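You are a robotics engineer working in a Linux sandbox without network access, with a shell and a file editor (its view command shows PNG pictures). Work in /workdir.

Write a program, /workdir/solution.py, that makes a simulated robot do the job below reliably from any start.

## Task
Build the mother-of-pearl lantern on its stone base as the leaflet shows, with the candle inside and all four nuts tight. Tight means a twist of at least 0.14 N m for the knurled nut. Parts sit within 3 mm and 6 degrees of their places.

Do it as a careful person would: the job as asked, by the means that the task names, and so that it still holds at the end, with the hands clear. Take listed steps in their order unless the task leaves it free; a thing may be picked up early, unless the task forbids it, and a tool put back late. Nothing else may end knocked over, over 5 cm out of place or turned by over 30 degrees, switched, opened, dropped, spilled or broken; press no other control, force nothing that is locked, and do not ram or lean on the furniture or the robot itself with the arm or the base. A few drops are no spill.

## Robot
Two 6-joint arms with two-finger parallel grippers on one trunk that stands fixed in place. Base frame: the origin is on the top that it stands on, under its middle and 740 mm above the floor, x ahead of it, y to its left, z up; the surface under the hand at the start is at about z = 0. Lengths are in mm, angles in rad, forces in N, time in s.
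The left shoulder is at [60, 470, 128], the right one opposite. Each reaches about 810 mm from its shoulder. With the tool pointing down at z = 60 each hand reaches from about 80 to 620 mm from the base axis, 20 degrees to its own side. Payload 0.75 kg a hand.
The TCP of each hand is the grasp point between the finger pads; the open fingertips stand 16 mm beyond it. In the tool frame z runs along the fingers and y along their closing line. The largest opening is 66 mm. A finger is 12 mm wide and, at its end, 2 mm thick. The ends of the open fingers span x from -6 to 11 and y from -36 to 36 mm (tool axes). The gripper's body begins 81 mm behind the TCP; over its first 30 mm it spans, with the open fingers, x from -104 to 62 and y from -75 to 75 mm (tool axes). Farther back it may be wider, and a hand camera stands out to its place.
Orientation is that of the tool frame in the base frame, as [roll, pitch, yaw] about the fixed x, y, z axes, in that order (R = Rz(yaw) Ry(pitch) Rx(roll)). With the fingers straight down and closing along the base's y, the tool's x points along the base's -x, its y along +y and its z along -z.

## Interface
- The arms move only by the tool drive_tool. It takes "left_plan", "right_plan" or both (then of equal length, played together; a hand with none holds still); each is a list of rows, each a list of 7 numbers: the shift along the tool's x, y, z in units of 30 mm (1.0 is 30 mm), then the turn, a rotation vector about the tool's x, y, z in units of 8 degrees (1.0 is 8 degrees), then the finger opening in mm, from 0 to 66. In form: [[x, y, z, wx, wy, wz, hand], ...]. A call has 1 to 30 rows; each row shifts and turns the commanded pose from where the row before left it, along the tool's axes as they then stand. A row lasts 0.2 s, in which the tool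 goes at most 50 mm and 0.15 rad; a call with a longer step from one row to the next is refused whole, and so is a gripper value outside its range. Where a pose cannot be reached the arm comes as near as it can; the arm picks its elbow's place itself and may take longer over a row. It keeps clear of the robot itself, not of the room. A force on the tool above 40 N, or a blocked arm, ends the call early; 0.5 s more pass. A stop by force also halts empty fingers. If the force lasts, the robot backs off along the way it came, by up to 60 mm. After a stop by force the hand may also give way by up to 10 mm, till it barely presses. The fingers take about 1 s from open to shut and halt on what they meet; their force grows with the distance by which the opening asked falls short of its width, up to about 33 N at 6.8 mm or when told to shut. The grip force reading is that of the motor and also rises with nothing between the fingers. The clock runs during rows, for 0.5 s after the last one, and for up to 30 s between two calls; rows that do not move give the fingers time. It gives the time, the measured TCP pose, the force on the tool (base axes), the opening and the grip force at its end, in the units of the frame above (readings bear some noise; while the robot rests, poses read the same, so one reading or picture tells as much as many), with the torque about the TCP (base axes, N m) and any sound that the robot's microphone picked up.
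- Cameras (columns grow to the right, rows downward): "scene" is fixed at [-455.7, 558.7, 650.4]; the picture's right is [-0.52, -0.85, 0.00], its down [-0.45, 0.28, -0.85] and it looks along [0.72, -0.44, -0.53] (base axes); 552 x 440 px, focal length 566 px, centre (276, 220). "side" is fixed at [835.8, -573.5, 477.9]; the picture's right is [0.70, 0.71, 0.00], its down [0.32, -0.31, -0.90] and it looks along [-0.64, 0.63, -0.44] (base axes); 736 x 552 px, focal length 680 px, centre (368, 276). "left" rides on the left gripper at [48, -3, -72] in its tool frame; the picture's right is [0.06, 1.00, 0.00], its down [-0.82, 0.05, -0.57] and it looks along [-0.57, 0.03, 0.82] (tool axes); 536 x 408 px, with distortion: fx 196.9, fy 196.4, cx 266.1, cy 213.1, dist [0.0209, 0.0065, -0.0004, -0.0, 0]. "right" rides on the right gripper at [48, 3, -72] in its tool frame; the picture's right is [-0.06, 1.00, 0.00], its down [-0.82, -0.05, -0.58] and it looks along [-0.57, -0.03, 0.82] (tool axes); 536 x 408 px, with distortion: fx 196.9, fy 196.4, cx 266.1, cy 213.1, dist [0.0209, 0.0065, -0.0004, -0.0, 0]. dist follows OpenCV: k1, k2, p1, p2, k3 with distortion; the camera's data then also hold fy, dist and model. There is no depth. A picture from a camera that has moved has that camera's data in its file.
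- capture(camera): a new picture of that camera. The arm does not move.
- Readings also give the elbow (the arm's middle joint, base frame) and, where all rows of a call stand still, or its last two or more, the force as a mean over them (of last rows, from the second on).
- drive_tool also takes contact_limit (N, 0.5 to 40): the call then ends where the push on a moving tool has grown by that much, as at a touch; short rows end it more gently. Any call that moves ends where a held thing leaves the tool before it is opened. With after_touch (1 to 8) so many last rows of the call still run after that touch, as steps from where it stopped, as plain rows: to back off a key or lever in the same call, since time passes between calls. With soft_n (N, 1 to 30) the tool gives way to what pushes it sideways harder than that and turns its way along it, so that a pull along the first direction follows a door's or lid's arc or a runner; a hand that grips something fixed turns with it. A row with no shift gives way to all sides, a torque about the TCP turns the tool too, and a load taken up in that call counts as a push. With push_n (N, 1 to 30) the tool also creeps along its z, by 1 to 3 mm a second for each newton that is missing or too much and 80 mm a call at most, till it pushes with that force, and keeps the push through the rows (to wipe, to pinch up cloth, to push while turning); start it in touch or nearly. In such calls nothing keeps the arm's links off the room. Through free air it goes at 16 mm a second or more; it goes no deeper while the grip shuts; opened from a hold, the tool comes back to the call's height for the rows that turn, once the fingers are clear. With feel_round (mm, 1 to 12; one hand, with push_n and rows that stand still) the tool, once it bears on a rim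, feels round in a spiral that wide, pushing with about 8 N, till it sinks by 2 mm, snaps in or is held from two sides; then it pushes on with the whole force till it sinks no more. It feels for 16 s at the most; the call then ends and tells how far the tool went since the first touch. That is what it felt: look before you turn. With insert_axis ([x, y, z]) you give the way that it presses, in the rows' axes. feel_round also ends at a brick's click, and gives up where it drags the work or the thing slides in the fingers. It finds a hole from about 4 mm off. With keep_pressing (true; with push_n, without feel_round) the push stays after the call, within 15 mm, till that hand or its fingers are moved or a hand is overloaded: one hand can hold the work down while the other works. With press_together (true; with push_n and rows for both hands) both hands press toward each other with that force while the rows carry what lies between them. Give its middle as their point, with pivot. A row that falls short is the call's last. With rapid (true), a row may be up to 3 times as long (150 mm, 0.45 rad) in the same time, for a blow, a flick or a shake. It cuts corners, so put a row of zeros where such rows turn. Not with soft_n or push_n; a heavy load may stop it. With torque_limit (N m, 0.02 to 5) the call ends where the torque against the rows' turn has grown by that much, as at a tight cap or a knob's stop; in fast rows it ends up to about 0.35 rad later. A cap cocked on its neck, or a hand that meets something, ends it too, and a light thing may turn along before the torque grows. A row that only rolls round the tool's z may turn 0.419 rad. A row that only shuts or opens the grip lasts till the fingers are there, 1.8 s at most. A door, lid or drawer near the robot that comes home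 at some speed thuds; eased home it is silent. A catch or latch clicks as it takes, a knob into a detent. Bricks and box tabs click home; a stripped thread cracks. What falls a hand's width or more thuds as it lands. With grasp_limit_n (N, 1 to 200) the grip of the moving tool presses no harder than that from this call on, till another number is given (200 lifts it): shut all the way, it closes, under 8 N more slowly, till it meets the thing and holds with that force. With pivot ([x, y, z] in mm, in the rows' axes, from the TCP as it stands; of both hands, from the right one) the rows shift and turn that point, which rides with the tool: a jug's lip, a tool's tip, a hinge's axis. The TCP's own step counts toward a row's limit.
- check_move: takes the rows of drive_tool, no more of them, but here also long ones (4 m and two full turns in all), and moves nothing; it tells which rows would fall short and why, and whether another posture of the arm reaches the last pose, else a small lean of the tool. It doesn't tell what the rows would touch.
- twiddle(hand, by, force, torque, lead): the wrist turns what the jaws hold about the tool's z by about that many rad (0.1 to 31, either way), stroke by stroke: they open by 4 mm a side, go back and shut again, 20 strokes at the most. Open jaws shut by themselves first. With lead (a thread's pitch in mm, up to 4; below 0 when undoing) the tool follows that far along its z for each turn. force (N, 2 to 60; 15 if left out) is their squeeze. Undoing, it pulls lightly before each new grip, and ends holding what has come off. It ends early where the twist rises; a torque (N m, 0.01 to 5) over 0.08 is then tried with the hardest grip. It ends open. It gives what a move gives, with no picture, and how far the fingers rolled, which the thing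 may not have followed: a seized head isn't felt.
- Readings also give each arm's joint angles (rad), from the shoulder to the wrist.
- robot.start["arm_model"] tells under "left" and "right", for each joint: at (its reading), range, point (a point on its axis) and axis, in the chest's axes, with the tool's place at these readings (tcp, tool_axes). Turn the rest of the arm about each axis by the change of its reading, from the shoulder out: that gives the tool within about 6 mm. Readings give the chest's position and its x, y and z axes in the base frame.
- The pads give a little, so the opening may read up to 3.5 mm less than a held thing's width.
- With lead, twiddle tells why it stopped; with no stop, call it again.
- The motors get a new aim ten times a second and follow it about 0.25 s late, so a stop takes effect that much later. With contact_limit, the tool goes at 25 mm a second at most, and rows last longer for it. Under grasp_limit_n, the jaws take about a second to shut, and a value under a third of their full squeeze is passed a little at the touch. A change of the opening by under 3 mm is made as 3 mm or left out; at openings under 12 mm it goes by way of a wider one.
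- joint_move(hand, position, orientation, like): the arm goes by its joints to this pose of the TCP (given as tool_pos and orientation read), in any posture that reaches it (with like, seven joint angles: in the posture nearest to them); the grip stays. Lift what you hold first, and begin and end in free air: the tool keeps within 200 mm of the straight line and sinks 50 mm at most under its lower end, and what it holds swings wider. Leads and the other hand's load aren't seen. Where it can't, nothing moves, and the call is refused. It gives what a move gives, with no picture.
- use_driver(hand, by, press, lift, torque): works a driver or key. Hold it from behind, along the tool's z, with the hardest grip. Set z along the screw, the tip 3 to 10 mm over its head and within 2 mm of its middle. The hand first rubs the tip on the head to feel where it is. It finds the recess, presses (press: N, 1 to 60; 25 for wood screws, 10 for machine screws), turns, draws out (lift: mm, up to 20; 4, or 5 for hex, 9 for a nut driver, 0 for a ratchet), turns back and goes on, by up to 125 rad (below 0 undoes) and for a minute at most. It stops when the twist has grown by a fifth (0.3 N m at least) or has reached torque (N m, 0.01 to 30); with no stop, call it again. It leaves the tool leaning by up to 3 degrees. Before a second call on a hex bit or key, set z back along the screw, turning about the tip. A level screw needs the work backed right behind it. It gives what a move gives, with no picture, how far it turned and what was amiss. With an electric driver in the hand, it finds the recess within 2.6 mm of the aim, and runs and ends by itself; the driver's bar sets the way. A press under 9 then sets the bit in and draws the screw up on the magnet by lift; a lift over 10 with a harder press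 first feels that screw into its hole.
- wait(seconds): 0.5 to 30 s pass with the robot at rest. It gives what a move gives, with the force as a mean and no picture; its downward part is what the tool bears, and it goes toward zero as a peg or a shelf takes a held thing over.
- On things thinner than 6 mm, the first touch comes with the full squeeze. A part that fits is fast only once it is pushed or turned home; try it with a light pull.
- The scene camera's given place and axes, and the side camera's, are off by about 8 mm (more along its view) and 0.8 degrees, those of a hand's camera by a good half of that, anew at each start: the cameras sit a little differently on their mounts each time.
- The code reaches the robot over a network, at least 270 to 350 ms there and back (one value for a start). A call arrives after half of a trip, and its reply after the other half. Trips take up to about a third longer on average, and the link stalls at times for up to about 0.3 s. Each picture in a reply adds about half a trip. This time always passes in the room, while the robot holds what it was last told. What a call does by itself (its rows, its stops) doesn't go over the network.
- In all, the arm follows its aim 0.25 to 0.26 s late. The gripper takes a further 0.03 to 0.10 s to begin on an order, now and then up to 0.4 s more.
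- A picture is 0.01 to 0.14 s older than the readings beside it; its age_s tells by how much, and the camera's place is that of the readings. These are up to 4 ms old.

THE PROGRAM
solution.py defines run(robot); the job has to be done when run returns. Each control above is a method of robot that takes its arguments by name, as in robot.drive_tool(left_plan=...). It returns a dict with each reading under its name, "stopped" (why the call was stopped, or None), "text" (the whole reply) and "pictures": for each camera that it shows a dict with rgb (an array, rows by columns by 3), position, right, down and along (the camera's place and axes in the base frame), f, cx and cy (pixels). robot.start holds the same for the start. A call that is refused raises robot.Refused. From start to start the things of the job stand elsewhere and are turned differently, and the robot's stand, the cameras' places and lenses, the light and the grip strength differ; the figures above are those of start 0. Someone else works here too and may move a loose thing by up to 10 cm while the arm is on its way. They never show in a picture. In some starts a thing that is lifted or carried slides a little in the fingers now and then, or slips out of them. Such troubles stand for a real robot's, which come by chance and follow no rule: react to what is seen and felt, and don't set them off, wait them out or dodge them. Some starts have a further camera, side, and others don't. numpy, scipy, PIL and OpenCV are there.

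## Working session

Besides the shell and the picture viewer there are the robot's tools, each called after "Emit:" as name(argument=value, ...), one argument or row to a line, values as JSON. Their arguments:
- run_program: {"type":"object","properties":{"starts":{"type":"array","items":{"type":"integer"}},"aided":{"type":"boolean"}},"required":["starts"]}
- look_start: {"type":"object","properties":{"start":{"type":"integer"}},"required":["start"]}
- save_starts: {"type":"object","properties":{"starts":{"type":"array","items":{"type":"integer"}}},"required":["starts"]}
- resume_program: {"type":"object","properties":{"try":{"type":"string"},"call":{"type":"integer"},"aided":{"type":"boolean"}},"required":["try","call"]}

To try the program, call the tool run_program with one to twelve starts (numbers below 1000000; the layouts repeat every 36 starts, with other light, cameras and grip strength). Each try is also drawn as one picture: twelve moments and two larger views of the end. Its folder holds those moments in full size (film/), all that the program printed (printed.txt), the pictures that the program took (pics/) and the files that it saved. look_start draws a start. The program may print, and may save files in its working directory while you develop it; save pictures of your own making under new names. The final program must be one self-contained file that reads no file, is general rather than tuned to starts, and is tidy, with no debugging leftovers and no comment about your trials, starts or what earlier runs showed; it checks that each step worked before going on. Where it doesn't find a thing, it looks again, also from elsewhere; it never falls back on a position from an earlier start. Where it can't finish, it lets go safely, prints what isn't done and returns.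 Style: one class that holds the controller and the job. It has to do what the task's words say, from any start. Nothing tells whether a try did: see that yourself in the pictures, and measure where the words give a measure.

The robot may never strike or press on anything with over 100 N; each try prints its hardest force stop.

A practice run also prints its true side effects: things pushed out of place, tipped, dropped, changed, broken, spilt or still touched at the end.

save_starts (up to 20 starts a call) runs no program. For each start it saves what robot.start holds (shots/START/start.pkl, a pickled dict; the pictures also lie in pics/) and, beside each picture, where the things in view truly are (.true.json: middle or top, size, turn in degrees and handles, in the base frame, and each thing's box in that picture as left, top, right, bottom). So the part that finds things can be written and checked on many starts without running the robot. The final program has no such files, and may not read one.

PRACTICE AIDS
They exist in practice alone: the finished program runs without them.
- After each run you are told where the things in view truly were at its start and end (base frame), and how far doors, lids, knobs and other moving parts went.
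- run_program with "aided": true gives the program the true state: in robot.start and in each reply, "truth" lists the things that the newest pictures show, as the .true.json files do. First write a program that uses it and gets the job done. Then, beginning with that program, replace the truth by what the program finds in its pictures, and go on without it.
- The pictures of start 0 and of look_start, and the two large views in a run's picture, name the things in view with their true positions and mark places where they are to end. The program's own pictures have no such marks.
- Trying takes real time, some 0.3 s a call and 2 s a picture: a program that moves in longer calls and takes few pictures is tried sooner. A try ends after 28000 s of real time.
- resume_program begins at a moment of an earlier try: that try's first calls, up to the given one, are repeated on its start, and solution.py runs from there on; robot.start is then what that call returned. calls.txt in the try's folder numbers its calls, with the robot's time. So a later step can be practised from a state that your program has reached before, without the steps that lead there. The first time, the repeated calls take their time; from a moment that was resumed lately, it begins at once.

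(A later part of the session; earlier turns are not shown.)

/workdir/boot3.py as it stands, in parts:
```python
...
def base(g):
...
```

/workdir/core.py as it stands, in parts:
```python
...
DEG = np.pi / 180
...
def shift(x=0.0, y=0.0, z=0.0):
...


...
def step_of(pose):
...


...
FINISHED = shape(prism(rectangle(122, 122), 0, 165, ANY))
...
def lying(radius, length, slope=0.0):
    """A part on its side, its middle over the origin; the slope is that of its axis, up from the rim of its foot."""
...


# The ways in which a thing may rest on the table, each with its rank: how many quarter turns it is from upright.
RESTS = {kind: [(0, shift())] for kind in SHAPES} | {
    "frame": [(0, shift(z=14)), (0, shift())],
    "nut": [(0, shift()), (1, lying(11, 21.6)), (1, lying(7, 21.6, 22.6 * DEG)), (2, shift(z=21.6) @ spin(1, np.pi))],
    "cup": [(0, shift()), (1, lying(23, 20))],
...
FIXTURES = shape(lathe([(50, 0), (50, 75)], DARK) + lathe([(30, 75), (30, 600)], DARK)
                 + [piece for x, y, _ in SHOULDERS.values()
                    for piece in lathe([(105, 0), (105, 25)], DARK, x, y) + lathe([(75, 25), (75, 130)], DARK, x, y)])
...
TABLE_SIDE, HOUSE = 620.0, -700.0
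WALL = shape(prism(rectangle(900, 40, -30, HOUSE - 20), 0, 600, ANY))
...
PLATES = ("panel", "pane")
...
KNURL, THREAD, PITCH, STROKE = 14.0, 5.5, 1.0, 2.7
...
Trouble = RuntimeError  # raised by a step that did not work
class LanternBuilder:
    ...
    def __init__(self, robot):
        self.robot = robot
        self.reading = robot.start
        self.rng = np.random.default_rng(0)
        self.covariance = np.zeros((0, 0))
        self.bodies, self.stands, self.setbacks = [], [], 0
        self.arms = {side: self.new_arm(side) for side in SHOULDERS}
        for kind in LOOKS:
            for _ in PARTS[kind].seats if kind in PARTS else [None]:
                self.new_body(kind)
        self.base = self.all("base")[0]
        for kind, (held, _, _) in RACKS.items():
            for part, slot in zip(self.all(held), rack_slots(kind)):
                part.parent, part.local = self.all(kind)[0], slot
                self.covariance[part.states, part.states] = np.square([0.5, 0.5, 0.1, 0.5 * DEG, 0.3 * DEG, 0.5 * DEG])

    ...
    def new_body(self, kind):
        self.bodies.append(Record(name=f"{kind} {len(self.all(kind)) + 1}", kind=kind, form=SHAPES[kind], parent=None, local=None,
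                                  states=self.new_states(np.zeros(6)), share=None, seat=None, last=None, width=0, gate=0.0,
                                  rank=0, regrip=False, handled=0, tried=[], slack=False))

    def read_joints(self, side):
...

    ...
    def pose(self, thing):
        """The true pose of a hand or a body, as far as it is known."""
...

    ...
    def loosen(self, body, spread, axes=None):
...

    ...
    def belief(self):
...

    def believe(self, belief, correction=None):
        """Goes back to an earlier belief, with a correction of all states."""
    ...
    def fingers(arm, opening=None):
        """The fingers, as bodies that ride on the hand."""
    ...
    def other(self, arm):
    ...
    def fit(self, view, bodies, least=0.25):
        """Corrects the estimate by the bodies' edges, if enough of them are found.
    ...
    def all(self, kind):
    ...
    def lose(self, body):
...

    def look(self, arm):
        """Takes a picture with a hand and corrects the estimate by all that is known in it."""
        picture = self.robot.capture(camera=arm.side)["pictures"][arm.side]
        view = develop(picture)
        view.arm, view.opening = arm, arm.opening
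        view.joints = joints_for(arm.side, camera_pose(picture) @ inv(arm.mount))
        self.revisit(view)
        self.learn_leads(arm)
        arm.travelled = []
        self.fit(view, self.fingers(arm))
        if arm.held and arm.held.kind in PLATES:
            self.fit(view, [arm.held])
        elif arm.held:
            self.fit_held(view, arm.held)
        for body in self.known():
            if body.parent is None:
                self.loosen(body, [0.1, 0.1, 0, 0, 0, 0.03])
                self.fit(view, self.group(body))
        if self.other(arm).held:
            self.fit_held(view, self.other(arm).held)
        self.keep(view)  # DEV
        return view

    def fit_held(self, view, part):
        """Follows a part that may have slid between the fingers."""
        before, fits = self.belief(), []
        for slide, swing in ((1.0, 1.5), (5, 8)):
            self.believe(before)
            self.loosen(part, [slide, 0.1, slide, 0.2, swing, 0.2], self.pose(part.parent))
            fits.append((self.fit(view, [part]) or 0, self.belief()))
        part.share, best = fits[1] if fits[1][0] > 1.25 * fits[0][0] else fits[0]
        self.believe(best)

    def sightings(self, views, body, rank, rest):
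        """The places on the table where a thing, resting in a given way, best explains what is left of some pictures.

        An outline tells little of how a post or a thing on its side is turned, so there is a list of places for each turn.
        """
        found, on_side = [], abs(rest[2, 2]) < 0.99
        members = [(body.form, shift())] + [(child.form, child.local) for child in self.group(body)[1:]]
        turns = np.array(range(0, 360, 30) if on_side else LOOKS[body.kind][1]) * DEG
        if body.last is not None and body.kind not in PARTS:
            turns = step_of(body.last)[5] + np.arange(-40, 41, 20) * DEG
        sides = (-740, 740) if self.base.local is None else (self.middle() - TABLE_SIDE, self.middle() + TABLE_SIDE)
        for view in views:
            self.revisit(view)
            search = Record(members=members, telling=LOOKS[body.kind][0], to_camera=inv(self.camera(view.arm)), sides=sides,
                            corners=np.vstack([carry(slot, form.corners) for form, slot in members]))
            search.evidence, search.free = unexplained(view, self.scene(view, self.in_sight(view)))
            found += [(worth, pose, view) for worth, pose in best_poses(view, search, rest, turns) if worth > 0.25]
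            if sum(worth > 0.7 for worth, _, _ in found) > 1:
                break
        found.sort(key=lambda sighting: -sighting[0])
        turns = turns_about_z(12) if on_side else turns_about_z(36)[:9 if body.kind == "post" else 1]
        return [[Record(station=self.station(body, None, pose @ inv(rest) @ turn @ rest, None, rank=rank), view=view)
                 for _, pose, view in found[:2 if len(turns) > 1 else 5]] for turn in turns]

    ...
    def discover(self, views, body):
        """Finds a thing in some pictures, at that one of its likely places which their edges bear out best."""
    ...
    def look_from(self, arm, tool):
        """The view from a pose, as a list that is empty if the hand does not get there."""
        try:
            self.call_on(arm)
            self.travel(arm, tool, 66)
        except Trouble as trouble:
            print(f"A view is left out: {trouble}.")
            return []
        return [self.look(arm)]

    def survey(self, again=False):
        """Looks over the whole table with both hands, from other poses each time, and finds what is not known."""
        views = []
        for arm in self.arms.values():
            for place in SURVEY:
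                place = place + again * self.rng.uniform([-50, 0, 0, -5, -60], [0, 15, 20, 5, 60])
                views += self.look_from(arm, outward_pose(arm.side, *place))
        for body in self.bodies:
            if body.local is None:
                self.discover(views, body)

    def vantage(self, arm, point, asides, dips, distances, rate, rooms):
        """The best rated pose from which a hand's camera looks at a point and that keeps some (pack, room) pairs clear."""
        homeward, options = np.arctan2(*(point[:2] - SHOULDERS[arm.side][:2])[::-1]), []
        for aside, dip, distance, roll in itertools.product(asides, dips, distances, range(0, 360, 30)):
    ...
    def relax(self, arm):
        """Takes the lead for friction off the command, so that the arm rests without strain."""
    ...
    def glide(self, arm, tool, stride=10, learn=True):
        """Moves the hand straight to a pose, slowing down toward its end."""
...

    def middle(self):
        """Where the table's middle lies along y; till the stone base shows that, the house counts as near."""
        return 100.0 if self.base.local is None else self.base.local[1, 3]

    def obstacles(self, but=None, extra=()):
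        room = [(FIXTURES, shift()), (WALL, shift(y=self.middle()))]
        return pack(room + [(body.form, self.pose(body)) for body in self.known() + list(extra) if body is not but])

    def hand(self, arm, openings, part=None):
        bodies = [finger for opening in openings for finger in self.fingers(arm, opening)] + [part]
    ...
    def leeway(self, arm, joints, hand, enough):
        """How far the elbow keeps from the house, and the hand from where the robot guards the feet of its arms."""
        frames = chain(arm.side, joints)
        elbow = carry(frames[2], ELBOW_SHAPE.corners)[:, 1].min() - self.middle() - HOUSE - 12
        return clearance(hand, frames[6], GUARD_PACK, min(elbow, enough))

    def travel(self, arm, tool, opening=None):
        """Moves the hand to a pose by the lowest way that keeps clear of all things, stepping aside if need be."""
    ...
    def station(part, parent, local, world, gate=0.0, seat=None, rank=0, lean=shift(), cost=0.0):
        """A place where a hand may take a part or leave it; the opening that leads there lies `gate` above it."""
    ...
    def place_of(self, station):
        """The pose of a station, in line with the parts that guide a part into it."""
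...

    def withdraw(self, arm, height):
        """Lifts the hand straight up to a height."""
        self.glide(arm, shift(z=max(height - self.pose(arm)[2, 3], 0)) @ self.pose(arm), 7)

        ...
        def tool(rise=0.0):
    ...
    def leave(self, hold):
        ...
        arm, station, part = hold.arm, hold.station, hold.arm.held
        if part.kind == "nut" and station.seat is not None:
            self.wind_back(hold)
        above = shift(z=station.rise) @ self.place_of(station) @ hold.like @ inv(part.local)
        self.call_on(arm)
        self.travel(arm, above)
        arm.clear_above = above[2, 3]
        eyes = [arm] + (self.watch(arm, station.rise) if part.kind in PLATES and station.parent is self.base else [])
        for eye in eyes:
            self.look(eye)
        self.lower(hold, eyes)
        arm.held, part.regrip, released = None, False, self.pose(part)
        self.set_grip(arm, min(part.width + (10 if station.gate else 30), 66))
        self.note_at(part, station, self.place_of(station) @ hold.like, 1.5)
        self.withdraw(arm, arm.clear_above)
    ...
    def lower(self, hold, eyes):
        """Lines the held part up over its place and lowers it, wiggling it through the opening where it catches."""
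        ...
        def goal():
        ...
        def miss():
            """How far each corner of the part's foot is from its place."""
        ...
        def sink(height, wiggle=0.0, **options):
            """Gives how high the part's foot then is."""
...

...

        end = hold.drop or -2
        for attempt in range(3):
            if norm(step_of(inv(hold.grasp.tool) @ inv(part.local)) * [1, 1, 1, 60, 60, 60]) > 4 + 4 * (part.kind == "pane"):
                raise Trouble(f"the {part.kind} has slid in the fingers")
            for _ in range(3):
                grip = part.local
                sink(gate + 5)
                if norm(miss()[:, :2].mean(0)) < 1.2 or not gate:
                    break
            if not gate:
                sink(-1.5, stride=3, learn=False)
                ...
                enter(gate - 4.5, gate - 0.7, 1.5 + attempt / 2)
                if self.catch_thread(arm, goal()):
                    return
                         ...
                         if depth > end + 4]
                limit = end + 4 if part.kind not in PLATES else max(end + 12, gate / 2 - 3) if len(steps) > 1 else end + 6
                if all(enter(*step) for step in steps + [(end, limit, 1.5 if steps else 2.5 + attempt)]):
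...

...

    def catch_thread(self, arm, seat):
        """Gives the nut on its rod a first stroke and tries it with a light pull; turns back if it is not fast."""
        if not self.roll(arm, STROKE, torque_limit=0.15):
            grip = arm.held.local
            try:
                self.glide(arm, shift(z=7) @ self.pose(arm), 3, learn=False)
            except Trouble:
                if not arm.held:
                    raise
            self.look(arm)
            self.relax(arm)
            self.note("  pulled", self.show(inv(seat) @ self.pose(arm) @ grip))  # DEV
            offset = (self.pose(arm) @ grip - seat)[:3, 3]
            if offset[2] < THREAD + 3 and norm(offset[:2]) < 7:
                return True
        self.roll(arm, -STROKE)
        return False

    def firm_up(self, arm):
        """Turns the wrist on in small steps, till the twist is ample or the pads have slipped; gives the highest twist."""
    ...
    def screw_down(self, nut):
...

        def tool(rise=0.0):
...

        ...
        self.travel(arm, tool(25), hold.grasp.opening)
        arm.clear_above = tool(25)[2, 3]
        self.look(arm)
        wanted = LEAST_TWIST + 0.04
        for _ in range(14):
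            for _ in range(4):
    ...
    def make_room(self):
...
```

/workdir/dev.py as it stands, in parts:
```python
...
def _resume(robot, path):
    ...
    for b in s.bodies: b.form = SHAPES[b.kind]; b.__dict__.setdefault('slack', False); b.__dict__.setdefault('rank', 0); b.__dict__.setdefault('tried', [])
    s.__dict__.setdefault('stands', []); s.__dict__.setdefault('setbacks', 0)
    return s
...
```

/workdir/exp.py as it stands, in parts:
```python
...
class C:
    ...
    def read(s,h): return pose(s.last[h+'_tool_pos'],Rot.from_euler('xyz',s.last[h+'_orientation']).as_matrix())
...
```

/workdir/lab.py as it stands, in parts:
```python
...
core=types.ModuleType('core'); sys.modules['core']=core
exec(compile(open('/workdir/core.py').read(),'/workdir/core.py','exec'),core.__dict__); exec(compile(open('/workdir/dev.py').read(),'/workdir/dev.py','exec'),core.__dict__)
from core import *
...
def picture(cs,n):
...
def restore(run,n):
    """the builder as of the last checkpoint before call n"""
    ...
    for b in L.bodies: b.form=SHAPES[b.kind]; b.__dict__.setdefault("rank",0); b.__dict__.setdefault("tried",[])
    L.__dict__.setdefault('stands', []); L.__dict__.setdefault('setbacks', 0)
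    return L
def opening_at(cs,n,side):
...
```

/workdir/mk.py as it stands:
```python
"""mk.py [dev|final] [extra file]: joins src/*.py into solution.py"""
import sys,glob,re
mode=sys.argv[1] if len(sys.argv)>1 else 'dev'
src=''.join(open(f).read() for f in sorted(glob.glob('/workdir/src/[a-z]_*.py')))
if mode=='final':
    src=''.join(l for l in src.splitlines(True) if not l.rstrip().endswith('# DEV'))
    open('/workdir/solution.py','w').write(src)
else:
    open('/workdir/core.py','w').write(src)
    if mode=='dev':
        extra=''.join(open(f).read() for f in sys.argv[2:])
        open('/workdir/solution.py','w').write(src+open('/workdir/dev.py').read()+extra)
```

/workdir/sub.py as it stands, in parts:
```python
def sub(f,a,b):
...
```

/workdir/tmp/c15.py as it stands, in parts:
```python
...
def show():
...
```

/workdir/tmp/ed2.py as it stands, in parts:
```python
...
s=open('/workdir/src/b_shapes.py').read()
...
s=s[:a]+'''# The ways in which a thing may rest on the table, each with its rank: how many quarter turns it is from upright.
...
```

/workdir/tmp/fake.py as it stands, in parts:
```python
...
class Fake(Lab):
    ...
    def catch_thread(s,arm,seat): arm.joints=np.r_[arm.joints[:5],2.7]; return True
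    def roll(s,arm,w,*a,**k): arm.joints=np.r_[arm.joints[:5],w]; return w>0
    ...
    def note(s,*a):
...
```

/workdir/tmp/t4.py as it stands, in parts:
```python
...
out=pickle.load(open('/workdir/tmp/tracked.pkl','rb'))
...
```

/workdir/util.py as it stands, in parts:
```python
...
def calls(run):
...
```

View /workdir/tmp/a.jpg

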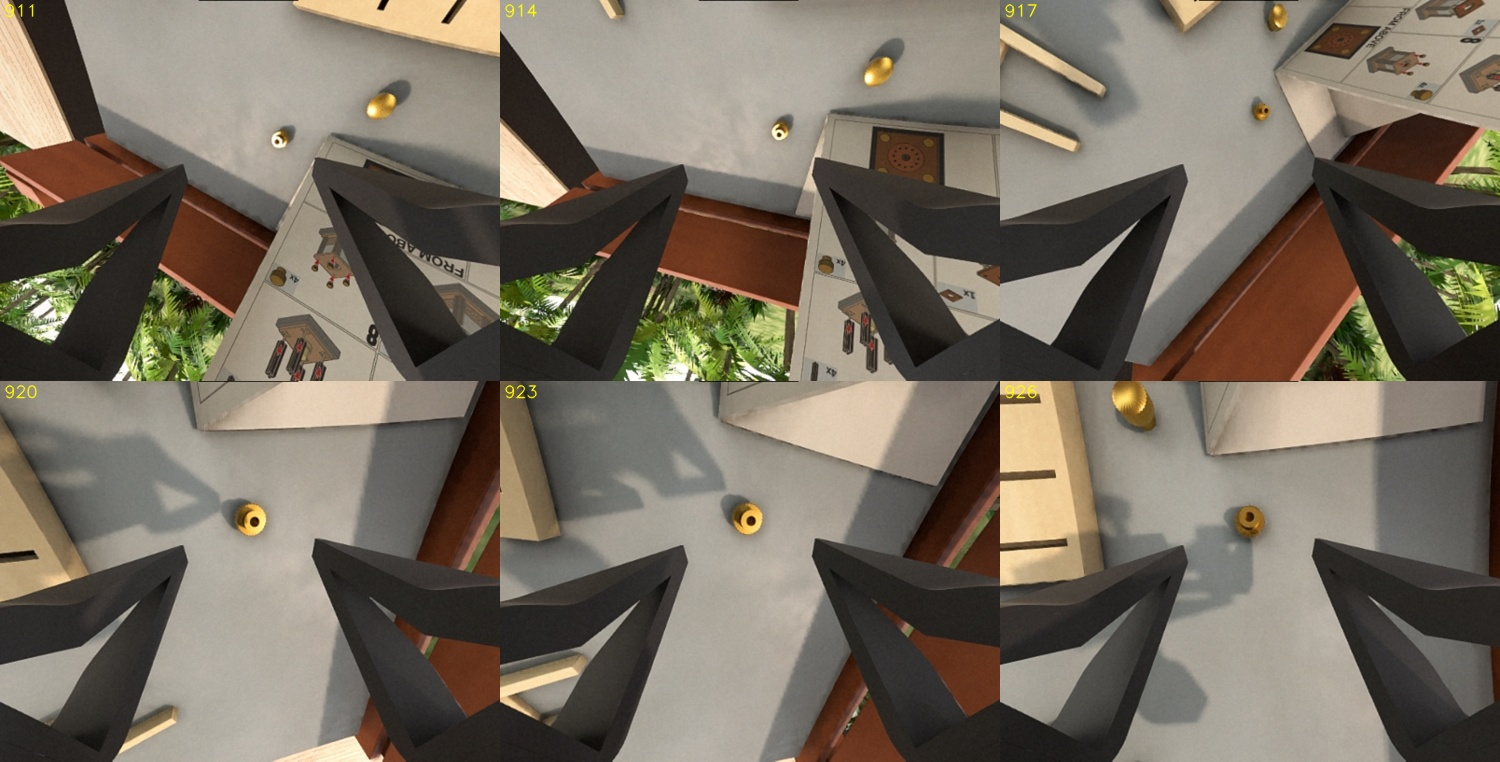

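```bash
cd /workdir; PYTHONPATH=.:$PYTHONPATH python tmp/d115.py; cat tmp/fallen.py | head -60
```

```text
base 1 [ 333. -107.    0.] [ 0.  0. -4.] 0
leaflet 1 [492. -97.   0.] [0. 0. 0.] 0
post rack 1 [146.  85.   0.] [  0.   0. 158.] 0
panel rack 1 [311. 174.   0.] [0. 0. 6.] 0
pane rack 1 [ 356. -299.    0.] [0. 0. 1.] 0
cowl 1 [517. 213.   0.] [0. 0. 0.] 0
nut 2 [ 451. -277.    0.] [ 0.  0. -0.] 0
nut 4 [ 524. -360.   22.] [  0. 180.   0.] 2
1
right -132.0 0.7349475674309861 [-0.05  0.87  1.12  0.7   1.67 -2.21]
0 [([220.0, 20.0], 0), ([200.0, -20.0], 0), ([180.0, -80.0], 0), ([80.0, -80.0], 0), ([120.0, -100.0], 0), ([260.0, 20.0], 0), ([60.0, -120.0], 0), ([300.0, 20.0], 0)]
1 [([210.0, 20.0], 0), ([190.0, -20.0], 0), ([170.0, -80.0], 0), ([70.0, -100.0], 0), ([110.0, -100.0], 0), ([250.0, 20.0], 0), ([70.0, -60.0], 0), ([290.0, 20.0], 0)]
2 [([220.0, 20.0], 12), ([200.0, -20.0], 12), ([180.0, -80.0], 12), ([80.0, -80.0], 12), ([120.0, -100.0], 12), ([260.0, 20.0], 12), ([60.0, -120.0], 12), ([300.0, 20.0], 12)]
import sys; sys.path[:0]=['/workdir','/workdir/tmp']
from fake import *
def trial(lay,kind,restno,seed,verbose=False):
    rng=np.random.default_rng(seed)
    L=Fake(start_of(0)); L.key='x%d'%seed; L.verbose=verbose; L.rows=L.moves_=0; L.log=[]
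    for b in L.bodies:
        if b.name in lay: b.local=lay[b.name]
    for a in L.arms.values(): a.joints=joints_for(a.side,outward_pose(a.side,*PARKED))
    # all earlier kinds seated
    for k in PARTS:
        if k==kind: break
        for i,b in enumerate(L.all(k)): b.parent,b.local,b.seat=L.base,PARTS[k].seats[i],i
    parts=L.all(kind)
    n0=rng.integers(len(parts))
    for i,b in enumerate(parts[1:1+n0]): b.parent,b.local,b.seat=L.base,PARTS[kind].seats[i],i
    p=parts[0]; rank,rest=RESTS[kind][restno]
    home=L.pose(p)[:2,3]
    while True:
        xy=home+rng.uniform(-90,90,2) if rng.random()<0.5 else rng.uniform([120,-350],[450,350])
        T=shift(*xy)@spin(2,rng.uniform(0,6.28))@rest
        if clearance(pack([(p.form,shift())]),T,L.obstacles(p),5)>=5: break
    p.parent,p.local,p.rank=None,T,rank
    t=time.time(); steps=0
    try:
        while p.seat is None and steps<14:
            L.advance([p]); steps+=1
        r='ok' if p.seat is not None else 'LOOP'
    except (RuntimeError,SystemError) as e: r=str(e)
    return '%s at %s yaw %.0f: %s steps %d %.0fs  '%(kind,T[:2,3].round(),np.degrees(np.arctan2(T[1,2],T[0,2])),r,steps,time.time()-t)+' '.join(L.log)
if __name__=='__main__':
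    lays=list(pickle.load(open('/workdir/tmp/layouts.pkl','rb')).values())
    kind,restno=sys.argv[1],int(sys.argv[2])
    for seed in range(int(sys.argv[3]),int(sys.argv[4])):
        print(seed,trial(lays[seed%len(lays)],kind,restno,seed,len(sys.argv)>5),flush=True)
```

```bash
cd /workdir; cat sub.py; cat tmp/disc3.py; cat mkres.py; sed -n 1,80p tmp/fake.py
```

```text
def sub(f,a,b):
    f=f if '/' in f or f.endswith('.py') else __import__('glob').glob(f'/workdir/src/{f}_*.py')[0]
    s=open(f).read(); assert s.count(a)==1,(f,s.count(a),a); open(f,'w').write(s.replace(a,b))
import sys; sys.path.insert(0,'/workdir')
from lab import *
def setup(run,ck,last):
    start,cs=calls(run)
    L=restore(run,ck+1); views=[]
    L.note=lambda *a:print(*a)
    for n in range(ck+1,last+1):
        if cs[n-1][0]!='capture': continue
        side,p=picture(cs,n)
        L.robot.capture=lambda camera:{'pictures':{side:p}}
        L.arms[side].opening=66; L.arms[side].travelled=[]
        views.append(L.look(L.arms[side]))
    return L,views
if __name__=='__main__':
  for run,ck,last,name,cut in (('021_start82',204,213,'post 4',0),('021_start82',204,222,'post 4',3),('021_start82',225,234,'post 4',0),('021_start74',804,813,'nut 3',0),('021_start74',804,868,'nut 3',3)):
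    L,views=setup(run,ck,last); part=[b for b in L.bodies if b.name==name][0]; t=time.time()
    print(run,ck,last,len(views),L.discover(views[cut:],part),'%.1f s'%(time.time()-t), part.local is not None and L.show(part.local))
"""mkres.py run call extra.py : solution that resumes from the checkpoint at that call"""
import sys,base64,zlib,os
run,n=sys.argv[1],int(sys.argv[2])
data=base64.b85encode(zlib.compress(open(f'runs/{run}/ck{n:04d}.pkl','rb').read())).decode()
body=open(sys.argv[3]).read() if len(sys.argv)>3 else "def go(s): s.build()\n"
open('tmp/_res.py','w').write(f'''
def main(robot):
    import base64, zlib
    open('ck{n:04d}.pkl','wb').write(zlib.decompress(base64.b85decode({data!r})))
    go(_resume(robot,'ck{n:04d}.pkl'))
'''+body)
os.system('python mk.py dev tmp/_res.py')
import sys; sys.path[:0]=['/workdir']
from lab import *
class Fake(Lab):
    def follow(s,arm,path,opening=None,learn=True):
        arm.joints=path[-1]; arm.opening=arm.opening if opening is None else opening; s.rows+=len(path)
    def set_grip(s,arm,o): arm.opening=o or s.width; s.reading={arm.side+'_finger_force':0}
    def look(s,arm):
        for b in s.bodies: b.share=0.7
    def restate(s,arm): pass
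    def catch_thread(s,arm,seat): arm.joints=np.r_[arm.joints[:5],2.7]; return True
    def roll(s,arm,w,*a,**k): arm.joints=np.r_[arm.joints[:5],w]; return w>0
    def firm_up(s,arm):
        for n in s.all("nut"):
            if n.slack: n.local=PARTS["nut"].seats[n.seat]
        return 0.3
    def take(s,h): s.width=h.grasp.width; super().take(h)
    def note(s,*a):
        if a[0] in('TAKE','LEAVE','TROUBLE'):
            s.moves_+=1
            if a[0]=='TROUBLE': pickle.dump({k:v for k,v in s.__dict__.items() if k!='robot'},open('/workdir/tmp/stuck%s.pkl'%s.key,'wb')); raise SystemError(a[1])
            if s.verbose: print(*a)
            elif a[0]=='LEAVE' and a[1].startswith('nut') and s.key=='x': print(*a)
            elif a[0]=='LEAVE': s.log.append(a[1][:5].strip()+a[2][0].upper()+a[3][5:]+('' if 'seat None' not in a[4] else '*')+('' if a[4].endswith('drop 0') else 'd'+a[4].split()[-1]))
def sim(lay,verbose,key):
    L=Fake(start_of(0)); L.key=key; L.verbose=verbose; L.rows=L.moves_=0; L.log=[]
    for b in L.bodies:
        if b.name in lay: b.local=lay[b.name]
    for a in L.arms.values(): a.joints=joints_for(a.side,outward_pose(a.side,*PARKED))
    t=time.time()
    try: L.make_room(); L.build(); r='ok'
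    except (RuntimeError,SystemError) as e: r=str(e)
    return '%s moves %d rows %d %.0fs\n   '%(r,L.moves_,L.rows,time.time()-t)+' '.join(L.log)
if __name__=='__main__':
    lays=pickle.load(open('/workdir/tmp/layouts.pkl','rb'))
    for k,lay in lays.items():
        if len(sys.argv)==1 or k.split('start')[1] in sys.argv[1:]: print(k,lay['base 1'][:2,3].round(),sim(lay,len(sys.argv)==2,k.split('start')[1]),flush=True)
```

```bash
cd /workdir; cat > tmp/e1.py <<'E'
import sys; sys.path.insert(0,'/workdir')
from sub import sub
sub('b','''(1, lying(11, 21.6)), (1, lying(7, 21.6, 22.6 * DEG)), (2,''','''(1, lying(7, 21.6, 22.6 * DEG)), (1, lying(11, 21.6)), (2,''')
sub('b','''each with its rank: how many quarter turns it is from upright.
''','''each with its rank: how many quarter turns it is from upright.
# A part is set down in the last way of its rank.
''')
sub('e','''    def look(self, arm):
        """Takes a picture with a hand and corrects the estimate by all that is known in it."""
''','''    def look(self, arm, dragged=False):
        """Takes a picture with a hand and corrects the estimate by all that is known in it.

        A stroke on a nut may have dragged the lantern over the table.
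        """
''')
sub('e','''            if body.parent is None:
                self.loosen(body, [0.1, 0.1, 0, 0, 0, 0.03])
                self.fit(view, self.group(body))
''','''            if body is self.base and dragged:
                self.fit_moved(view, body, [1.2, 1.2, 0, 0, 0, 0.6], [6, 6, 0, 0, 0, 3])
            elif body.parent is None:
                self.loosen(body, [0.1, 0.1, 0, 0, 0, 0.03])
                body.group_share = self.fit(view, self.group(body))
''')
sub('e','''    def fit_held(self, view, part):
        """Follows a part that may have slid between the fingers."""
        before, fits = self.belief(), []
        for slide, swing in ((1.0, 1.5), (5, 8)):
            self.believe(before)
            self.loosen(part, [slide, 0.1, slide, 0.2, swing, 0.2], self.pose(part.parent))
            fits.append((self.fit(view, [part]) or 0, self.belief()))
        part.share, best = fits[1] if fits[1][0] > 1.25 * fits[0][0] else fits[0]
        self.believe(best)
''','''    def fit_moved(self, view, body, slight, wide, axes=None):
        """Follows a body that has moved by a slight spread or, if the picture clearly says so, by a wide one."""
        before, fits, group = self.belief(), [], self.group(body)
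        for spread in (slight, wide):
            self.believe(before)
            self.loosen(body, spread, axes)
            fits.append((self.fit(view, group) or 0, [member.share for member in group], self.belief()))
        body.group_share, shares, best = fits[1] if fits[1][0] > 1.25 * fits[0][0] else fits[0]
        for member, share in zip(group, shares):
            member.share = share
        self.believe(best)

    def fit_held(self, view, part):
        """Follows a part that may have slid between the fingers."""
        self.fit_moved(view, part, [1, 0.1, 1, 0.2, 1.5, 0.2], [5, 0.1, 5, 0.2, 8, 0.2], self.pose(part.parent))
''')
sub('d','''share=None, seat=None, last=None, width=0, gate=0.0,
                                  rank=0, regrip=False,''','''share=None, group_share=None, seat=None, last=None,
                                  width=0, gate=0.0, rank=0, regrip=False,''')
E
python tmp/e1.py; python mk.py core
cat > tmp/bshare.py <<'E'
import sys; sys.path.insert(0,'/workdir')
from lab import *
import re
for run in sys.argv[1:]:
    start,cs=calls(run); out={}
    txt=open(f'/workdir/runs/{run}/printed.txt').read()
    for m in re.finditer(r'^ *(\d+) LEAVE (\w+) \d (\w+) .* seat (\d)',txt,re.M):
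        ck=int(m[1]); L=restore(run,ck+1); L.note=lambda *a:None
        n=next(n for n in range(ck+1,ck+30) if cs[n-1][0]=='capture')
        side,p=picture(cs,n)
        if side!=m[3]: continue
        L.robot.capture=lambda camera:{'pictures':{side:p}}
        L.arms[side].opening=opening_at(cs,n,side); L.arms[side].travelled=[]
        o=L.other(L.arms[side]); 
        r=[c[2] for c in cs[:n] if isinstance(c[2],dict) and o.side+'_joint angles' in c[2]][-1]
        L.reading=r; o.joints=L.read_joints(o.side)
        L.look(L.arms[side]); out.setdefault(m[2],[]).append(round(float(L.base.group_share or -1),2))
    print(run,out,flush=True)
E
(python tmp/bshare.py 023_start109 023_start110 023_start111 023_start115 023_start118 023_start120 > tmp/o1.txt 2>&1 &) ; python tmp/bshare.py 023_start124 023_start126 023_start127 023_start129 023_start131 023_start137; sleep 5; cat tmp/o1.txt
```

```text
023_start124 {'cup': [0.56], 'candle': [0.53], 'post': [0.5, 0.54, 0.53, 0.47], 'panel': [0.48, 0.47, 0.48, 0.38, 0.41], 'pane': [0.38, 0.4, 0.34, 0.47], 'frame': [-1.0], 'nut': [0.68, 0.62, 0.44, 0.7], 'cowl': [0.84]}
023_start126 {'cup': [0.56], 'candle': [0.59], 'post': [0.61, 0.54, 0.62, 0.56], 'panel': [0.54, 0.52, 0.49, 0.47], 'pane': [0.41, 0.44, 0.41, 0.5], 'frame': [0.67], 'nut': [0.66, 0.72, 0.64, 0.67], 'cowl': [0.86]}
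023_start127 {'cup': [0.64], 'candle': [0.63], 'post': [0.62, 0.55, 0.52, 0.53], 'panel': [0.54, 0.52, 0.39, 0.43], 'pane': [0.43, 0.43, 0.42, 0.47], 'frame': [-1.0], 'nut': [0.54, 0.52, 0.63, 0.59], 'cowl': [0.79]}
023_start129 {'cup': [0.55], 'candle': [0.57], 'post': [0.5, 0.6, 0.58, 0.62], 'panel': [0.51, 0.52, 0.53, 0.45], 'pane': [0.42, 0.44, 0.46, 0.47], 'frame': [-1.0], 'nut': [0.66, 0.61, 0.55, 0.62]}
023_start131 {'cup': [0.55], 'candle': [0.57], 'post': [0.55, 0.61, 0.55, 0.44], 'panel': [0.52, 0.48, 0.45, 0.41], 'pane': [0.36, 0.39, 0.39, 0.39], 'frame': [-1.0], 'nut': [0.7, 0.68, 0.57, 0.45, 0.51], 'cowl': [0.77]}
023_start137 {'cup': [0.54], 'candle': [0.57], 'post': [0.59, 0.62, 0.64, 0.53], 'panel': [0.57, 0.53, 0.52, 0.43], 'pane': [0.4, 0.42, 0.4, 0.5], 'frame': [-1.0], 'nut': [0.73, 0.71, 0.44, 0.45, 0.73], 'cowl': [0.68]}
023_start109 {'cup': [0.62], 'candle': [0.6], 'post': [0.61, 0.54, 0.54, 0.53], 'panel': [0.59, 0.54, 0.47, 0.44], 'pane': [0.44, 0.47, 0.49, 0.5], 'frame': [-1.0], 'nut': [0.6, 0.69, 0.61, 0.59], 'cowl': [0.88]}
023_start110 {'cup': [0.61], 'candle': [0.62], 'post': [0.61, 0.59, 0.6, 0.47], 'panel': [0.56, 0.59, 0.55, 0.49, 0.48, 0.48, 0.46], 'pane': [0.37, 0.43, 0.41, 0.49], 'frame': [-1.0, -1.0], 'nut': [0.54, 0.59, 0.66, 0.5], 'cowl': [0.91]}
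023_start111 {'cup': [0.51], 'candle': [0.48], 'post': [0.46, 0.5, 0.47, 0.41], 'panel': [0.43, 0.45, 0.43, 0.34], 'pane': [0.35, 0.36, 0.41, 0.44], 'frame': [-1.0], 'nut': [0.4, 0.47, 0.57, 0.5], 'cowl': [0.7]}
023_start115 {'cup': [0.6], 'candle': [0.59], 'post': [0.62, 0.56, 0.49, 0.53], 'panel': [0.48, 0.52, 0.43, 0.45], 'pane': [0.41, 0.44, 0.48, 0.47], 'frame': [-1.0], 'nut': [0.64, 0.48]}
023_start118 {'cup': [0.56], 'candle': [0.56], 'post': [0.53, 0.53, 0.57, 0.49], 'panel': [0.53, 0.51, 0.44, 0.49], 'pane': [0.47, 0.48, 0.48, 0.48], 'frame': [-1.0], 'nut': [0.65, 0.61, 0.56, 0.7], 'cowl': [0.88]}
023_start120 {'cup': [0.61], 'candle': [0.63], 'post': [0.64, 0.54, 0.52, 0.6], 'panel': [0.54, 0.55, 0.54, 0.46], 'pane': [0.41, 0.47, 0.44, 0.46], 'frame': [0.59], 'nut': [0.71, 0.74, 0.64, 0.68], 'cowl': [0.92]}
```

```bash
cd /workdir; cat > tmp/e2.py <<'E'
import sys; sys.path.insert(0,'/workdir')
from sub import sub
# room
sub('d','''        self.bodies, self.stands, self.setbacks = [], [], 0
''','''        self.bodies, self.stands, self.setbacks = [], [], 0
        self.middle, self.middle_doubt = 0.0, 100.0  # of the table along y; the stone base stands there at first
''')
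sub('e','''        sides = (-740, 740) if self.base.local is None else (self.middle() - TABLE_SIDE, self.middle() + TABLE_SIDE)
''','''        sides = self.middle + (TABLE_SIDE + self.middle_doubt) * np.array([-1, 1])
''')
sub('e','''            if body.local is None:
                self.discover(views, body)

    def vantage''','''            if body.local is None:
                self.discover(views, body)
            if self.middle_doubt and self.base.local is not None:
                self.middle, self.middle_doubt = self.base.local[1, 3], 0.0

    def vantage''')
sub('f','''    def middle(self):
        """Where the table's middle lies along y; till the stone base shows that, the house counts as near."""
        return 100.0 if self.base.local is None else self.base.local[1, 3]

    def obstacles(self, but=None, extra=()):
        room = [(FIXTURES, shift()), (WALL, shift(y=self.middle()))]
''','''    def obstacles(self, but=None, extra=()):
        room = [(FIXTURES, shift()), (WALL, shift(y=self.middle + self.middle_doubt))]
        if self.base.local is None and self.base.last is not None:
            room.append((FINISHED, self.base.last))
''')
sub('f','''- self.middle() - HOUSE - 12''','''- self.middle - self.middle_doubt - HOUSE - 12''')
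sub('e','''            self.travel(arm, tool, 66)
        except Trouble as trouble:''','''            self.travel(arm, tool, None if arm.held else 66)
        except Trouble as trouble:''')
sub('h','''    def withdraw(self, arm, height):''','''    def confirm_base(self):
        """Checks by the last picture, if that shows its place, that the stone base is where it was."""
        if self.base.group_share is not None and self.base.group_share < 0.2:
            self.lose(self.base)
            raise Trouble("the base is not where it was")

    def withdraw(self, arm, height):''')
sub('h','''        for eye in eyes:
            self.look(eye)
        self.lower(hold, eyes)
''','''        for eye in eyes:
            self.look(eye)
        if station.parent is self.base:
            self.confirm_base()
        self.lower(hold, eyes)
''')
sub('h','''            self.look(eye)
            shares.append(part.share or 0)''','''            self.look(eye, dragged=part.slack)
            shares.append(part.share or 0)''')
sub('h','''        end = hold.drop or -2
        for attempt in range(3):
            if norm(step_of(inv(hold.grasp.tool) @ inv(part.local)) * [1, 1, 1, 60, 60, 60]) > 4 + 4 * (part.kind == "pane"):
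                raise Trouble(f"the {part.kind} has slid in the fingers")
            for _ in range(3):
                grip = part.local
                sink(gate + 5)
                if norm(miss()[:, :2].mean(0)) < 1.2 or not gate:
                    break
''','''        def check_grip():
            if norm(step_of(inv(hold.grasp.tool) @ inv(part.local)) * [1, 1, 1, 60, 60, 60]) > 4 + 4 * (part.kind == "pane"):
                raise Trouble(f"the {part.kind} has slid in the fingers")

        end = hold.drop or -2
        for attempt in range(3):
            check_grip()
            for _ in range(3):
                grip = part.local
                sink(gate + 5)
                check_grip()
                if norm(miss()[:, :2].mean(0)) < 1.2 or not gate:
                    break
''')
sub('h','''self.catch_thread(arm, goal())''','''self.catch_thread(arm, station)''')
sub('h','''limit = end + 4 if part.kind not in PLATES''','''limit = end + 5 if part.kind not in PLATES''')
sub('h','''    def catch_thread(self, arm, seat):
        """Gives the nut on its rod a first stroke and tries it with a light pull; turns back if it is not fast."""
        if not self.roll(arm, STROKE, torque_limit=0.15):
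            grip = arm.held.local
            try:
                self.glide(arm, shift(z=7) @ self.pose(arm), 3, learn=False)
            except Trouble:
                if not arm.held:
                    raise
            self.look(arm)
            self.relax(arm)
            self.note("  pulled", self.show(inv(seat) @ self.pose(arm) @ grip))  # DEV
            offset = (self.pose(arm) @ grip - seat)[:3, 3]
            if offset[2] < THREAD + 3 and norm(offset[:2]) < 7:
                return True
        self.roll(arm, -STROKE)
''','''    def catch_thread(self, arm, seat):
        """Gives the nut on its rod a first stroke and tries it with a light pull; turns back if it is not fast."""
        self.roll(arm, STROKE, torque_limit=0.15)
        grip = arm.held.local
        try:
            self.glide(arm, shift(z=7) @ self.pose(arm), 3, learn=False)
        except Trouble:
            if not arm.held:
                raise
        self.look(arm, dragged=True)
        self.relax(arm)
        self.note("  pulled", self.show(inv(self.place_of(seat)) @ self.pose(arm) @ grip))  # DEV
        offset = (self.pose(arm) @ grip - self.place_of(seat))[:3, 3]
        if offset[2] < THREAD + 3 and norm(offset[:2]) < 7:
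            return True
        self.roll(arm, -STROKE)
''')
sub('h','''        arm.clear_above = tool(25)[2, 3]
        self.look(arm)
''','''        arm.clear_above = tool(25)[2, 3]
        self.look(arm)
        self.confirm_base()
''')
sub('h','''            self.roll(arm, -STROKE)
            self.look(arm)
''','''            self.roll(arm, -STROKE)
            self.look(arm, dragged=True)
            self.confirm_base()
''')
sub('/workdir/lab.py','''    L.__dict__.setdefault('stands', []);''','''    L.__dict__.setdefault('middle',L.base.local[1,3] if L.base.local is not None else 0); L.__dict__.setdefault('middle_doubt',0)
    L.__dict__.setdefault('stands', []);''')
sub('/workdir/dev.py','''    s.__dict__.setdefault('stands', []);''','''    s.__dict__.setdefault('middle',s.base.local[1,3]); s.__dict__.setdefault('middle_doubt',0)
    s.__dict__.setdefault('stands', []);''')
sub('/workdir/tmp/fake.py','''    def look(s,arm):
        for b in s.bodies: b.share=0.7''','''    def look(s,arm,dragged=False):
        for b in s.bodies: b.share=b.group_share=0.7''')
sub('/workdir/tmp/fake.py','''    t=time.time()
    try: L.make_room()''','''    t=time.time(); L.middle,L.middle_doubt=L.base.local[1,3],0
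    try: L.make_room()''')
sub('/workdir/tmp/fallen.py','''    # all earlier''','''    L.middle,L.middle_doubt=L.base.local[1,3],0
    # all earlier''')
E
python tmp/e2.py; python mk.py core; grep -n "middle" src/*.py | cut -c1-150
cat > tmp/drag.py <<'E'
"""replays the captures of a nut's screwing with the dragged look"""
import sys; sys.path.insert(0,'/workdir')
from lab import *
run,ck,last=sys.argv[1],int(sys.argv[2]),int(sys.argv[3])
start,cs=calls(run); L=restore(run,ck+1); L.note=lambda *a:None
nut=[b for b in L.all('nut') if b.slack][0]
for n in range(ck+1,last+1):
    if cs[n-1][0]!='capture': continue
    side,p=picture(cs,n)
    L.robot.capture=lambda camera:{'pictures':{side:p}}
    L.arms[side].opening=opening_at(cs,n,side); L.arms[side].travelled=[]
    rows=cs[n-2][1].get(side+'_plan',[[0]*7]); dr=abs(rows[0][5])>1 and rows[0][0]==0
    if dr: L.loosen(nut,[0,0,1,0,0,0])
    t=time.time(); L.look(L.arms[side],dr)
    print(n,dr,L.show(L.base.local),'group %.2f nut %.2f h %.1f'%(L.base.group_share or -1,nut.share or -1,nut.local[2,3]-145),'%.1fs'%(time.time()-t))
E
python tmp/drag.py 023_start129 930 1000; python tmp/drag.py 023_start127 864 948
```

```text
src/b_shapes.py:188:    """A part on its side, its middle over the origin; the slope is that of its axis, up from the rim of its foot."""
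src/b_shapes.py:216:# The room, counted from the middle of the table: the table's half width and the face of the house on its right.
src/c_pictures.py:22:    warmth, red_part, light = (tone - float(middle) for tone, middle in zip(tones, table))
src/c_pictures.py:111:    left, middle, right = slope[:, 3:-5], slope[:, 4:-4], slope[:, 5:-3]
src/c_pictures.py:112:    merit = ((middle > left) & (middle >= right)) * view.valid[index][:, 4:-4] * middle ** 2 / (middle ** 2 + 12 ** 2)
src/c_pictures.py:114:    offsets = steps[4:-4] + 0.25 * np.clip((left - right) / (left - 2 * middle + right - 1e-6), -1, 1)
src/d_filter.py:20:        self.middle, self.middle_doubt = 0.0, 100.0  # of the table along y; the stone base stands there at first
src/e_seeing.py:84:        sides = self.middle + (TABLE_SIDE + self.middle_doubt) * np.array([-1, 1])
src/e_seeing.py:158:            if self.middle_doubt and self.base.local is not None:
src/e_seeing.py:159:                self.middle, self.middle_doubt = self.base.local[1, 3], 0.0
src/f_motion.py:109:        room = [(FIXTURES, shift()), (WALL, shift(y=self.middle + self.middle_doubt))]
src/f_motion.py:121:        elbow = carry(frames[2], ELBOW_SHAPE.corners)[:, 1].min() - self.middle - self.middle_doubt - HOUSE - 12
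935 False (328.5 -1.1 0.0 | 0.0 0.0 -5.4) group 0.71 nut 0.74 h 5.4 0.1s
937 False (328.5 -1.0 0.0 | 0.0 0.0 -5.4) group 0.67 nut 0.87 h 5.5 0.1s
943 True (330.7 2.7 0.0 | 0.0 0.0 -3.9) group 0.68 nut 0.76 h 4.7 0.2s
945 False (330.8 2.6 0.0 | 0.0 0.0 -3.8) group 0.69 nut 0.79 h 4.6 0.1s
947 False (330.8 2.5 0.0 | 0.0 0.0 -3.9) group 0.63 nut 0.86 h 4.6 0.1s
949 False (330.8 2.5 0.0 | 0.0 0.0 -3.9) group 0.67 nut 0.77 h 4.5 0.1s
951 False (330.8 2.4 0.0 | 0.0 0.0 -3.9) group 0.68 nut 0.85 h 4.6 0.1s
972 True (330.9 2.5 0.0 | 0.0 0.0 -3.8) group 0.64 nut 0.79 h 4.0 0.1s
974 False (330.9 2.5 0.0 | 0.0 0.0 -3.9) group 0.68 nut 0.86 h 4.0 0.1s
976 False (330.9 2.5 0.0 | 0.0 0.0 -3.9) group 0.65 nut 0.86 h 4.1 0.1s
978 False (330.9 2.5 0.0 | 0.0 0.0 -3.9) group 0.66 nut 0.93 h 4.1 0.1s
984 True (330.8 4.2 0.0 | 0.0 0.0 -3.5) group 0.69 nut 0.81 h 3.2 0.2s
990 True (332.1 6.3 0.0 | 0.0 0.0 -4.5) group 0.72 nut 0.85 h 2.5 0.1s
996 True (332.1 10.0 0.0 | 0.0 0.0 -4.3) group 0.70 nut 0.75 h 2.2 0.2s
998 False (332.1 10.1 0.0 | 0.0 0.0 -4.3) group 0.71 nut 0.88 h 2.1 0.1s
869 False (329.9 -106.6 0.0 | 0.0 0.0 -5.4) group 0.72 nut 0.85 h 5.7 0.1s
871 False (329.7 -106.8 0.0 | 0.0 0.0 -5.4) group 0.74 nut 0.98 h 5.6 0.1s
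873 False (329.7 -106.7 0.0 | 0.0 0.0 -5.4) group 0.74 nut 0.97 h 5.6 0.1s
875 False (329.7 -106.7 0.0 | 0.0 0.0 -5.4) group 0.74 nut 0.96 h 5.7 0.1s
877 False (329.7 -106.8 0.0 | 0.0 0.0 -5.4) group 0.74 nut 0.98 h 5.7 0.1s
883 True (328.8 -105.9 0.0 | 0.0 0.0 -6.0) group 0.76 nut 0.99 h 4.9 0.1s
885 False (328.8 -105.9 0.0 | 0.0 0.0 -6.0) group 0.79 nut 1.02 h 4.9 0.1s
887 False (328.9 -105.9 0.0 | 0.0 0.0 -6.0) group 0.77 nut 1.02 h 4.9 0.1s
889 False (328.8 -105.9 0.0 | 0.0 0.0 -6.0) group 0.77 nut 1.02 h 4.9 0.1s
891 False (328.8 -105.9 0.0 | 0.0 0.0 -6.1) group 0.75 nut 0.97 h 4.9 0.1s
897 True (326.6 -104.7 0.0 | 0.0 0.0 -6.9) group 0.74 nut 1.00 h 4.2 0.2s
899 False (326.7 -104.7 0.0 | 0.0 0.0 -6.9) group 0.76 nut 0.98 h 4.1 0.1s
901 False (326.6 -104.8 0.0 | 0.0 0.0 -6.9) group 0.76 nut 0.98 h 4.1 0.1s
907 True (324.9 -102.8 0.0 | 0.0 0.0 -8.5) group 0.76 nut 0.97 h 3.3 0.1s
909 False (324.9 -102.8 0.0 | 0.0 0.0 -8.5) group 0.76 nut 1.03 h 3.3 0.1s
915 True (325.2 -104.1 0.0 | 0.0 0.0 -7.2) group 0.77 nut 1.00 h 2.4 0.2s
917 False (325.2 -104.2 0.0 | 0.0 0.0 -7.2) group 0.78 nut 1.03 h 2.4 0.1s
923 True (324.2 -103.1 0.0 | 0.0 0.0 -8.0) group 0.76 nut 0.97 h 1.7 0.2s
925 False (324.3 -103.1 0.0 | 0.0 0.0 -8.0) group 0.76 nut 1.04 h 1.6 0.1s
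933 True (323.1 -101.2 0.0 | 0.0 0.0 -9.6) group 0.76 nut 0.96 h 0.8 0.1s
935 False (323.0 -101.2 0.0 | 0.0 0.0 -9.6) group 0.75 nut 1.02 h 0.8 0.1s
948 True (322.7 -101.5 0.0 | 0.0 0.0 -9.3) group 0.78 nut 0.98 h 0.7 0.1s
```

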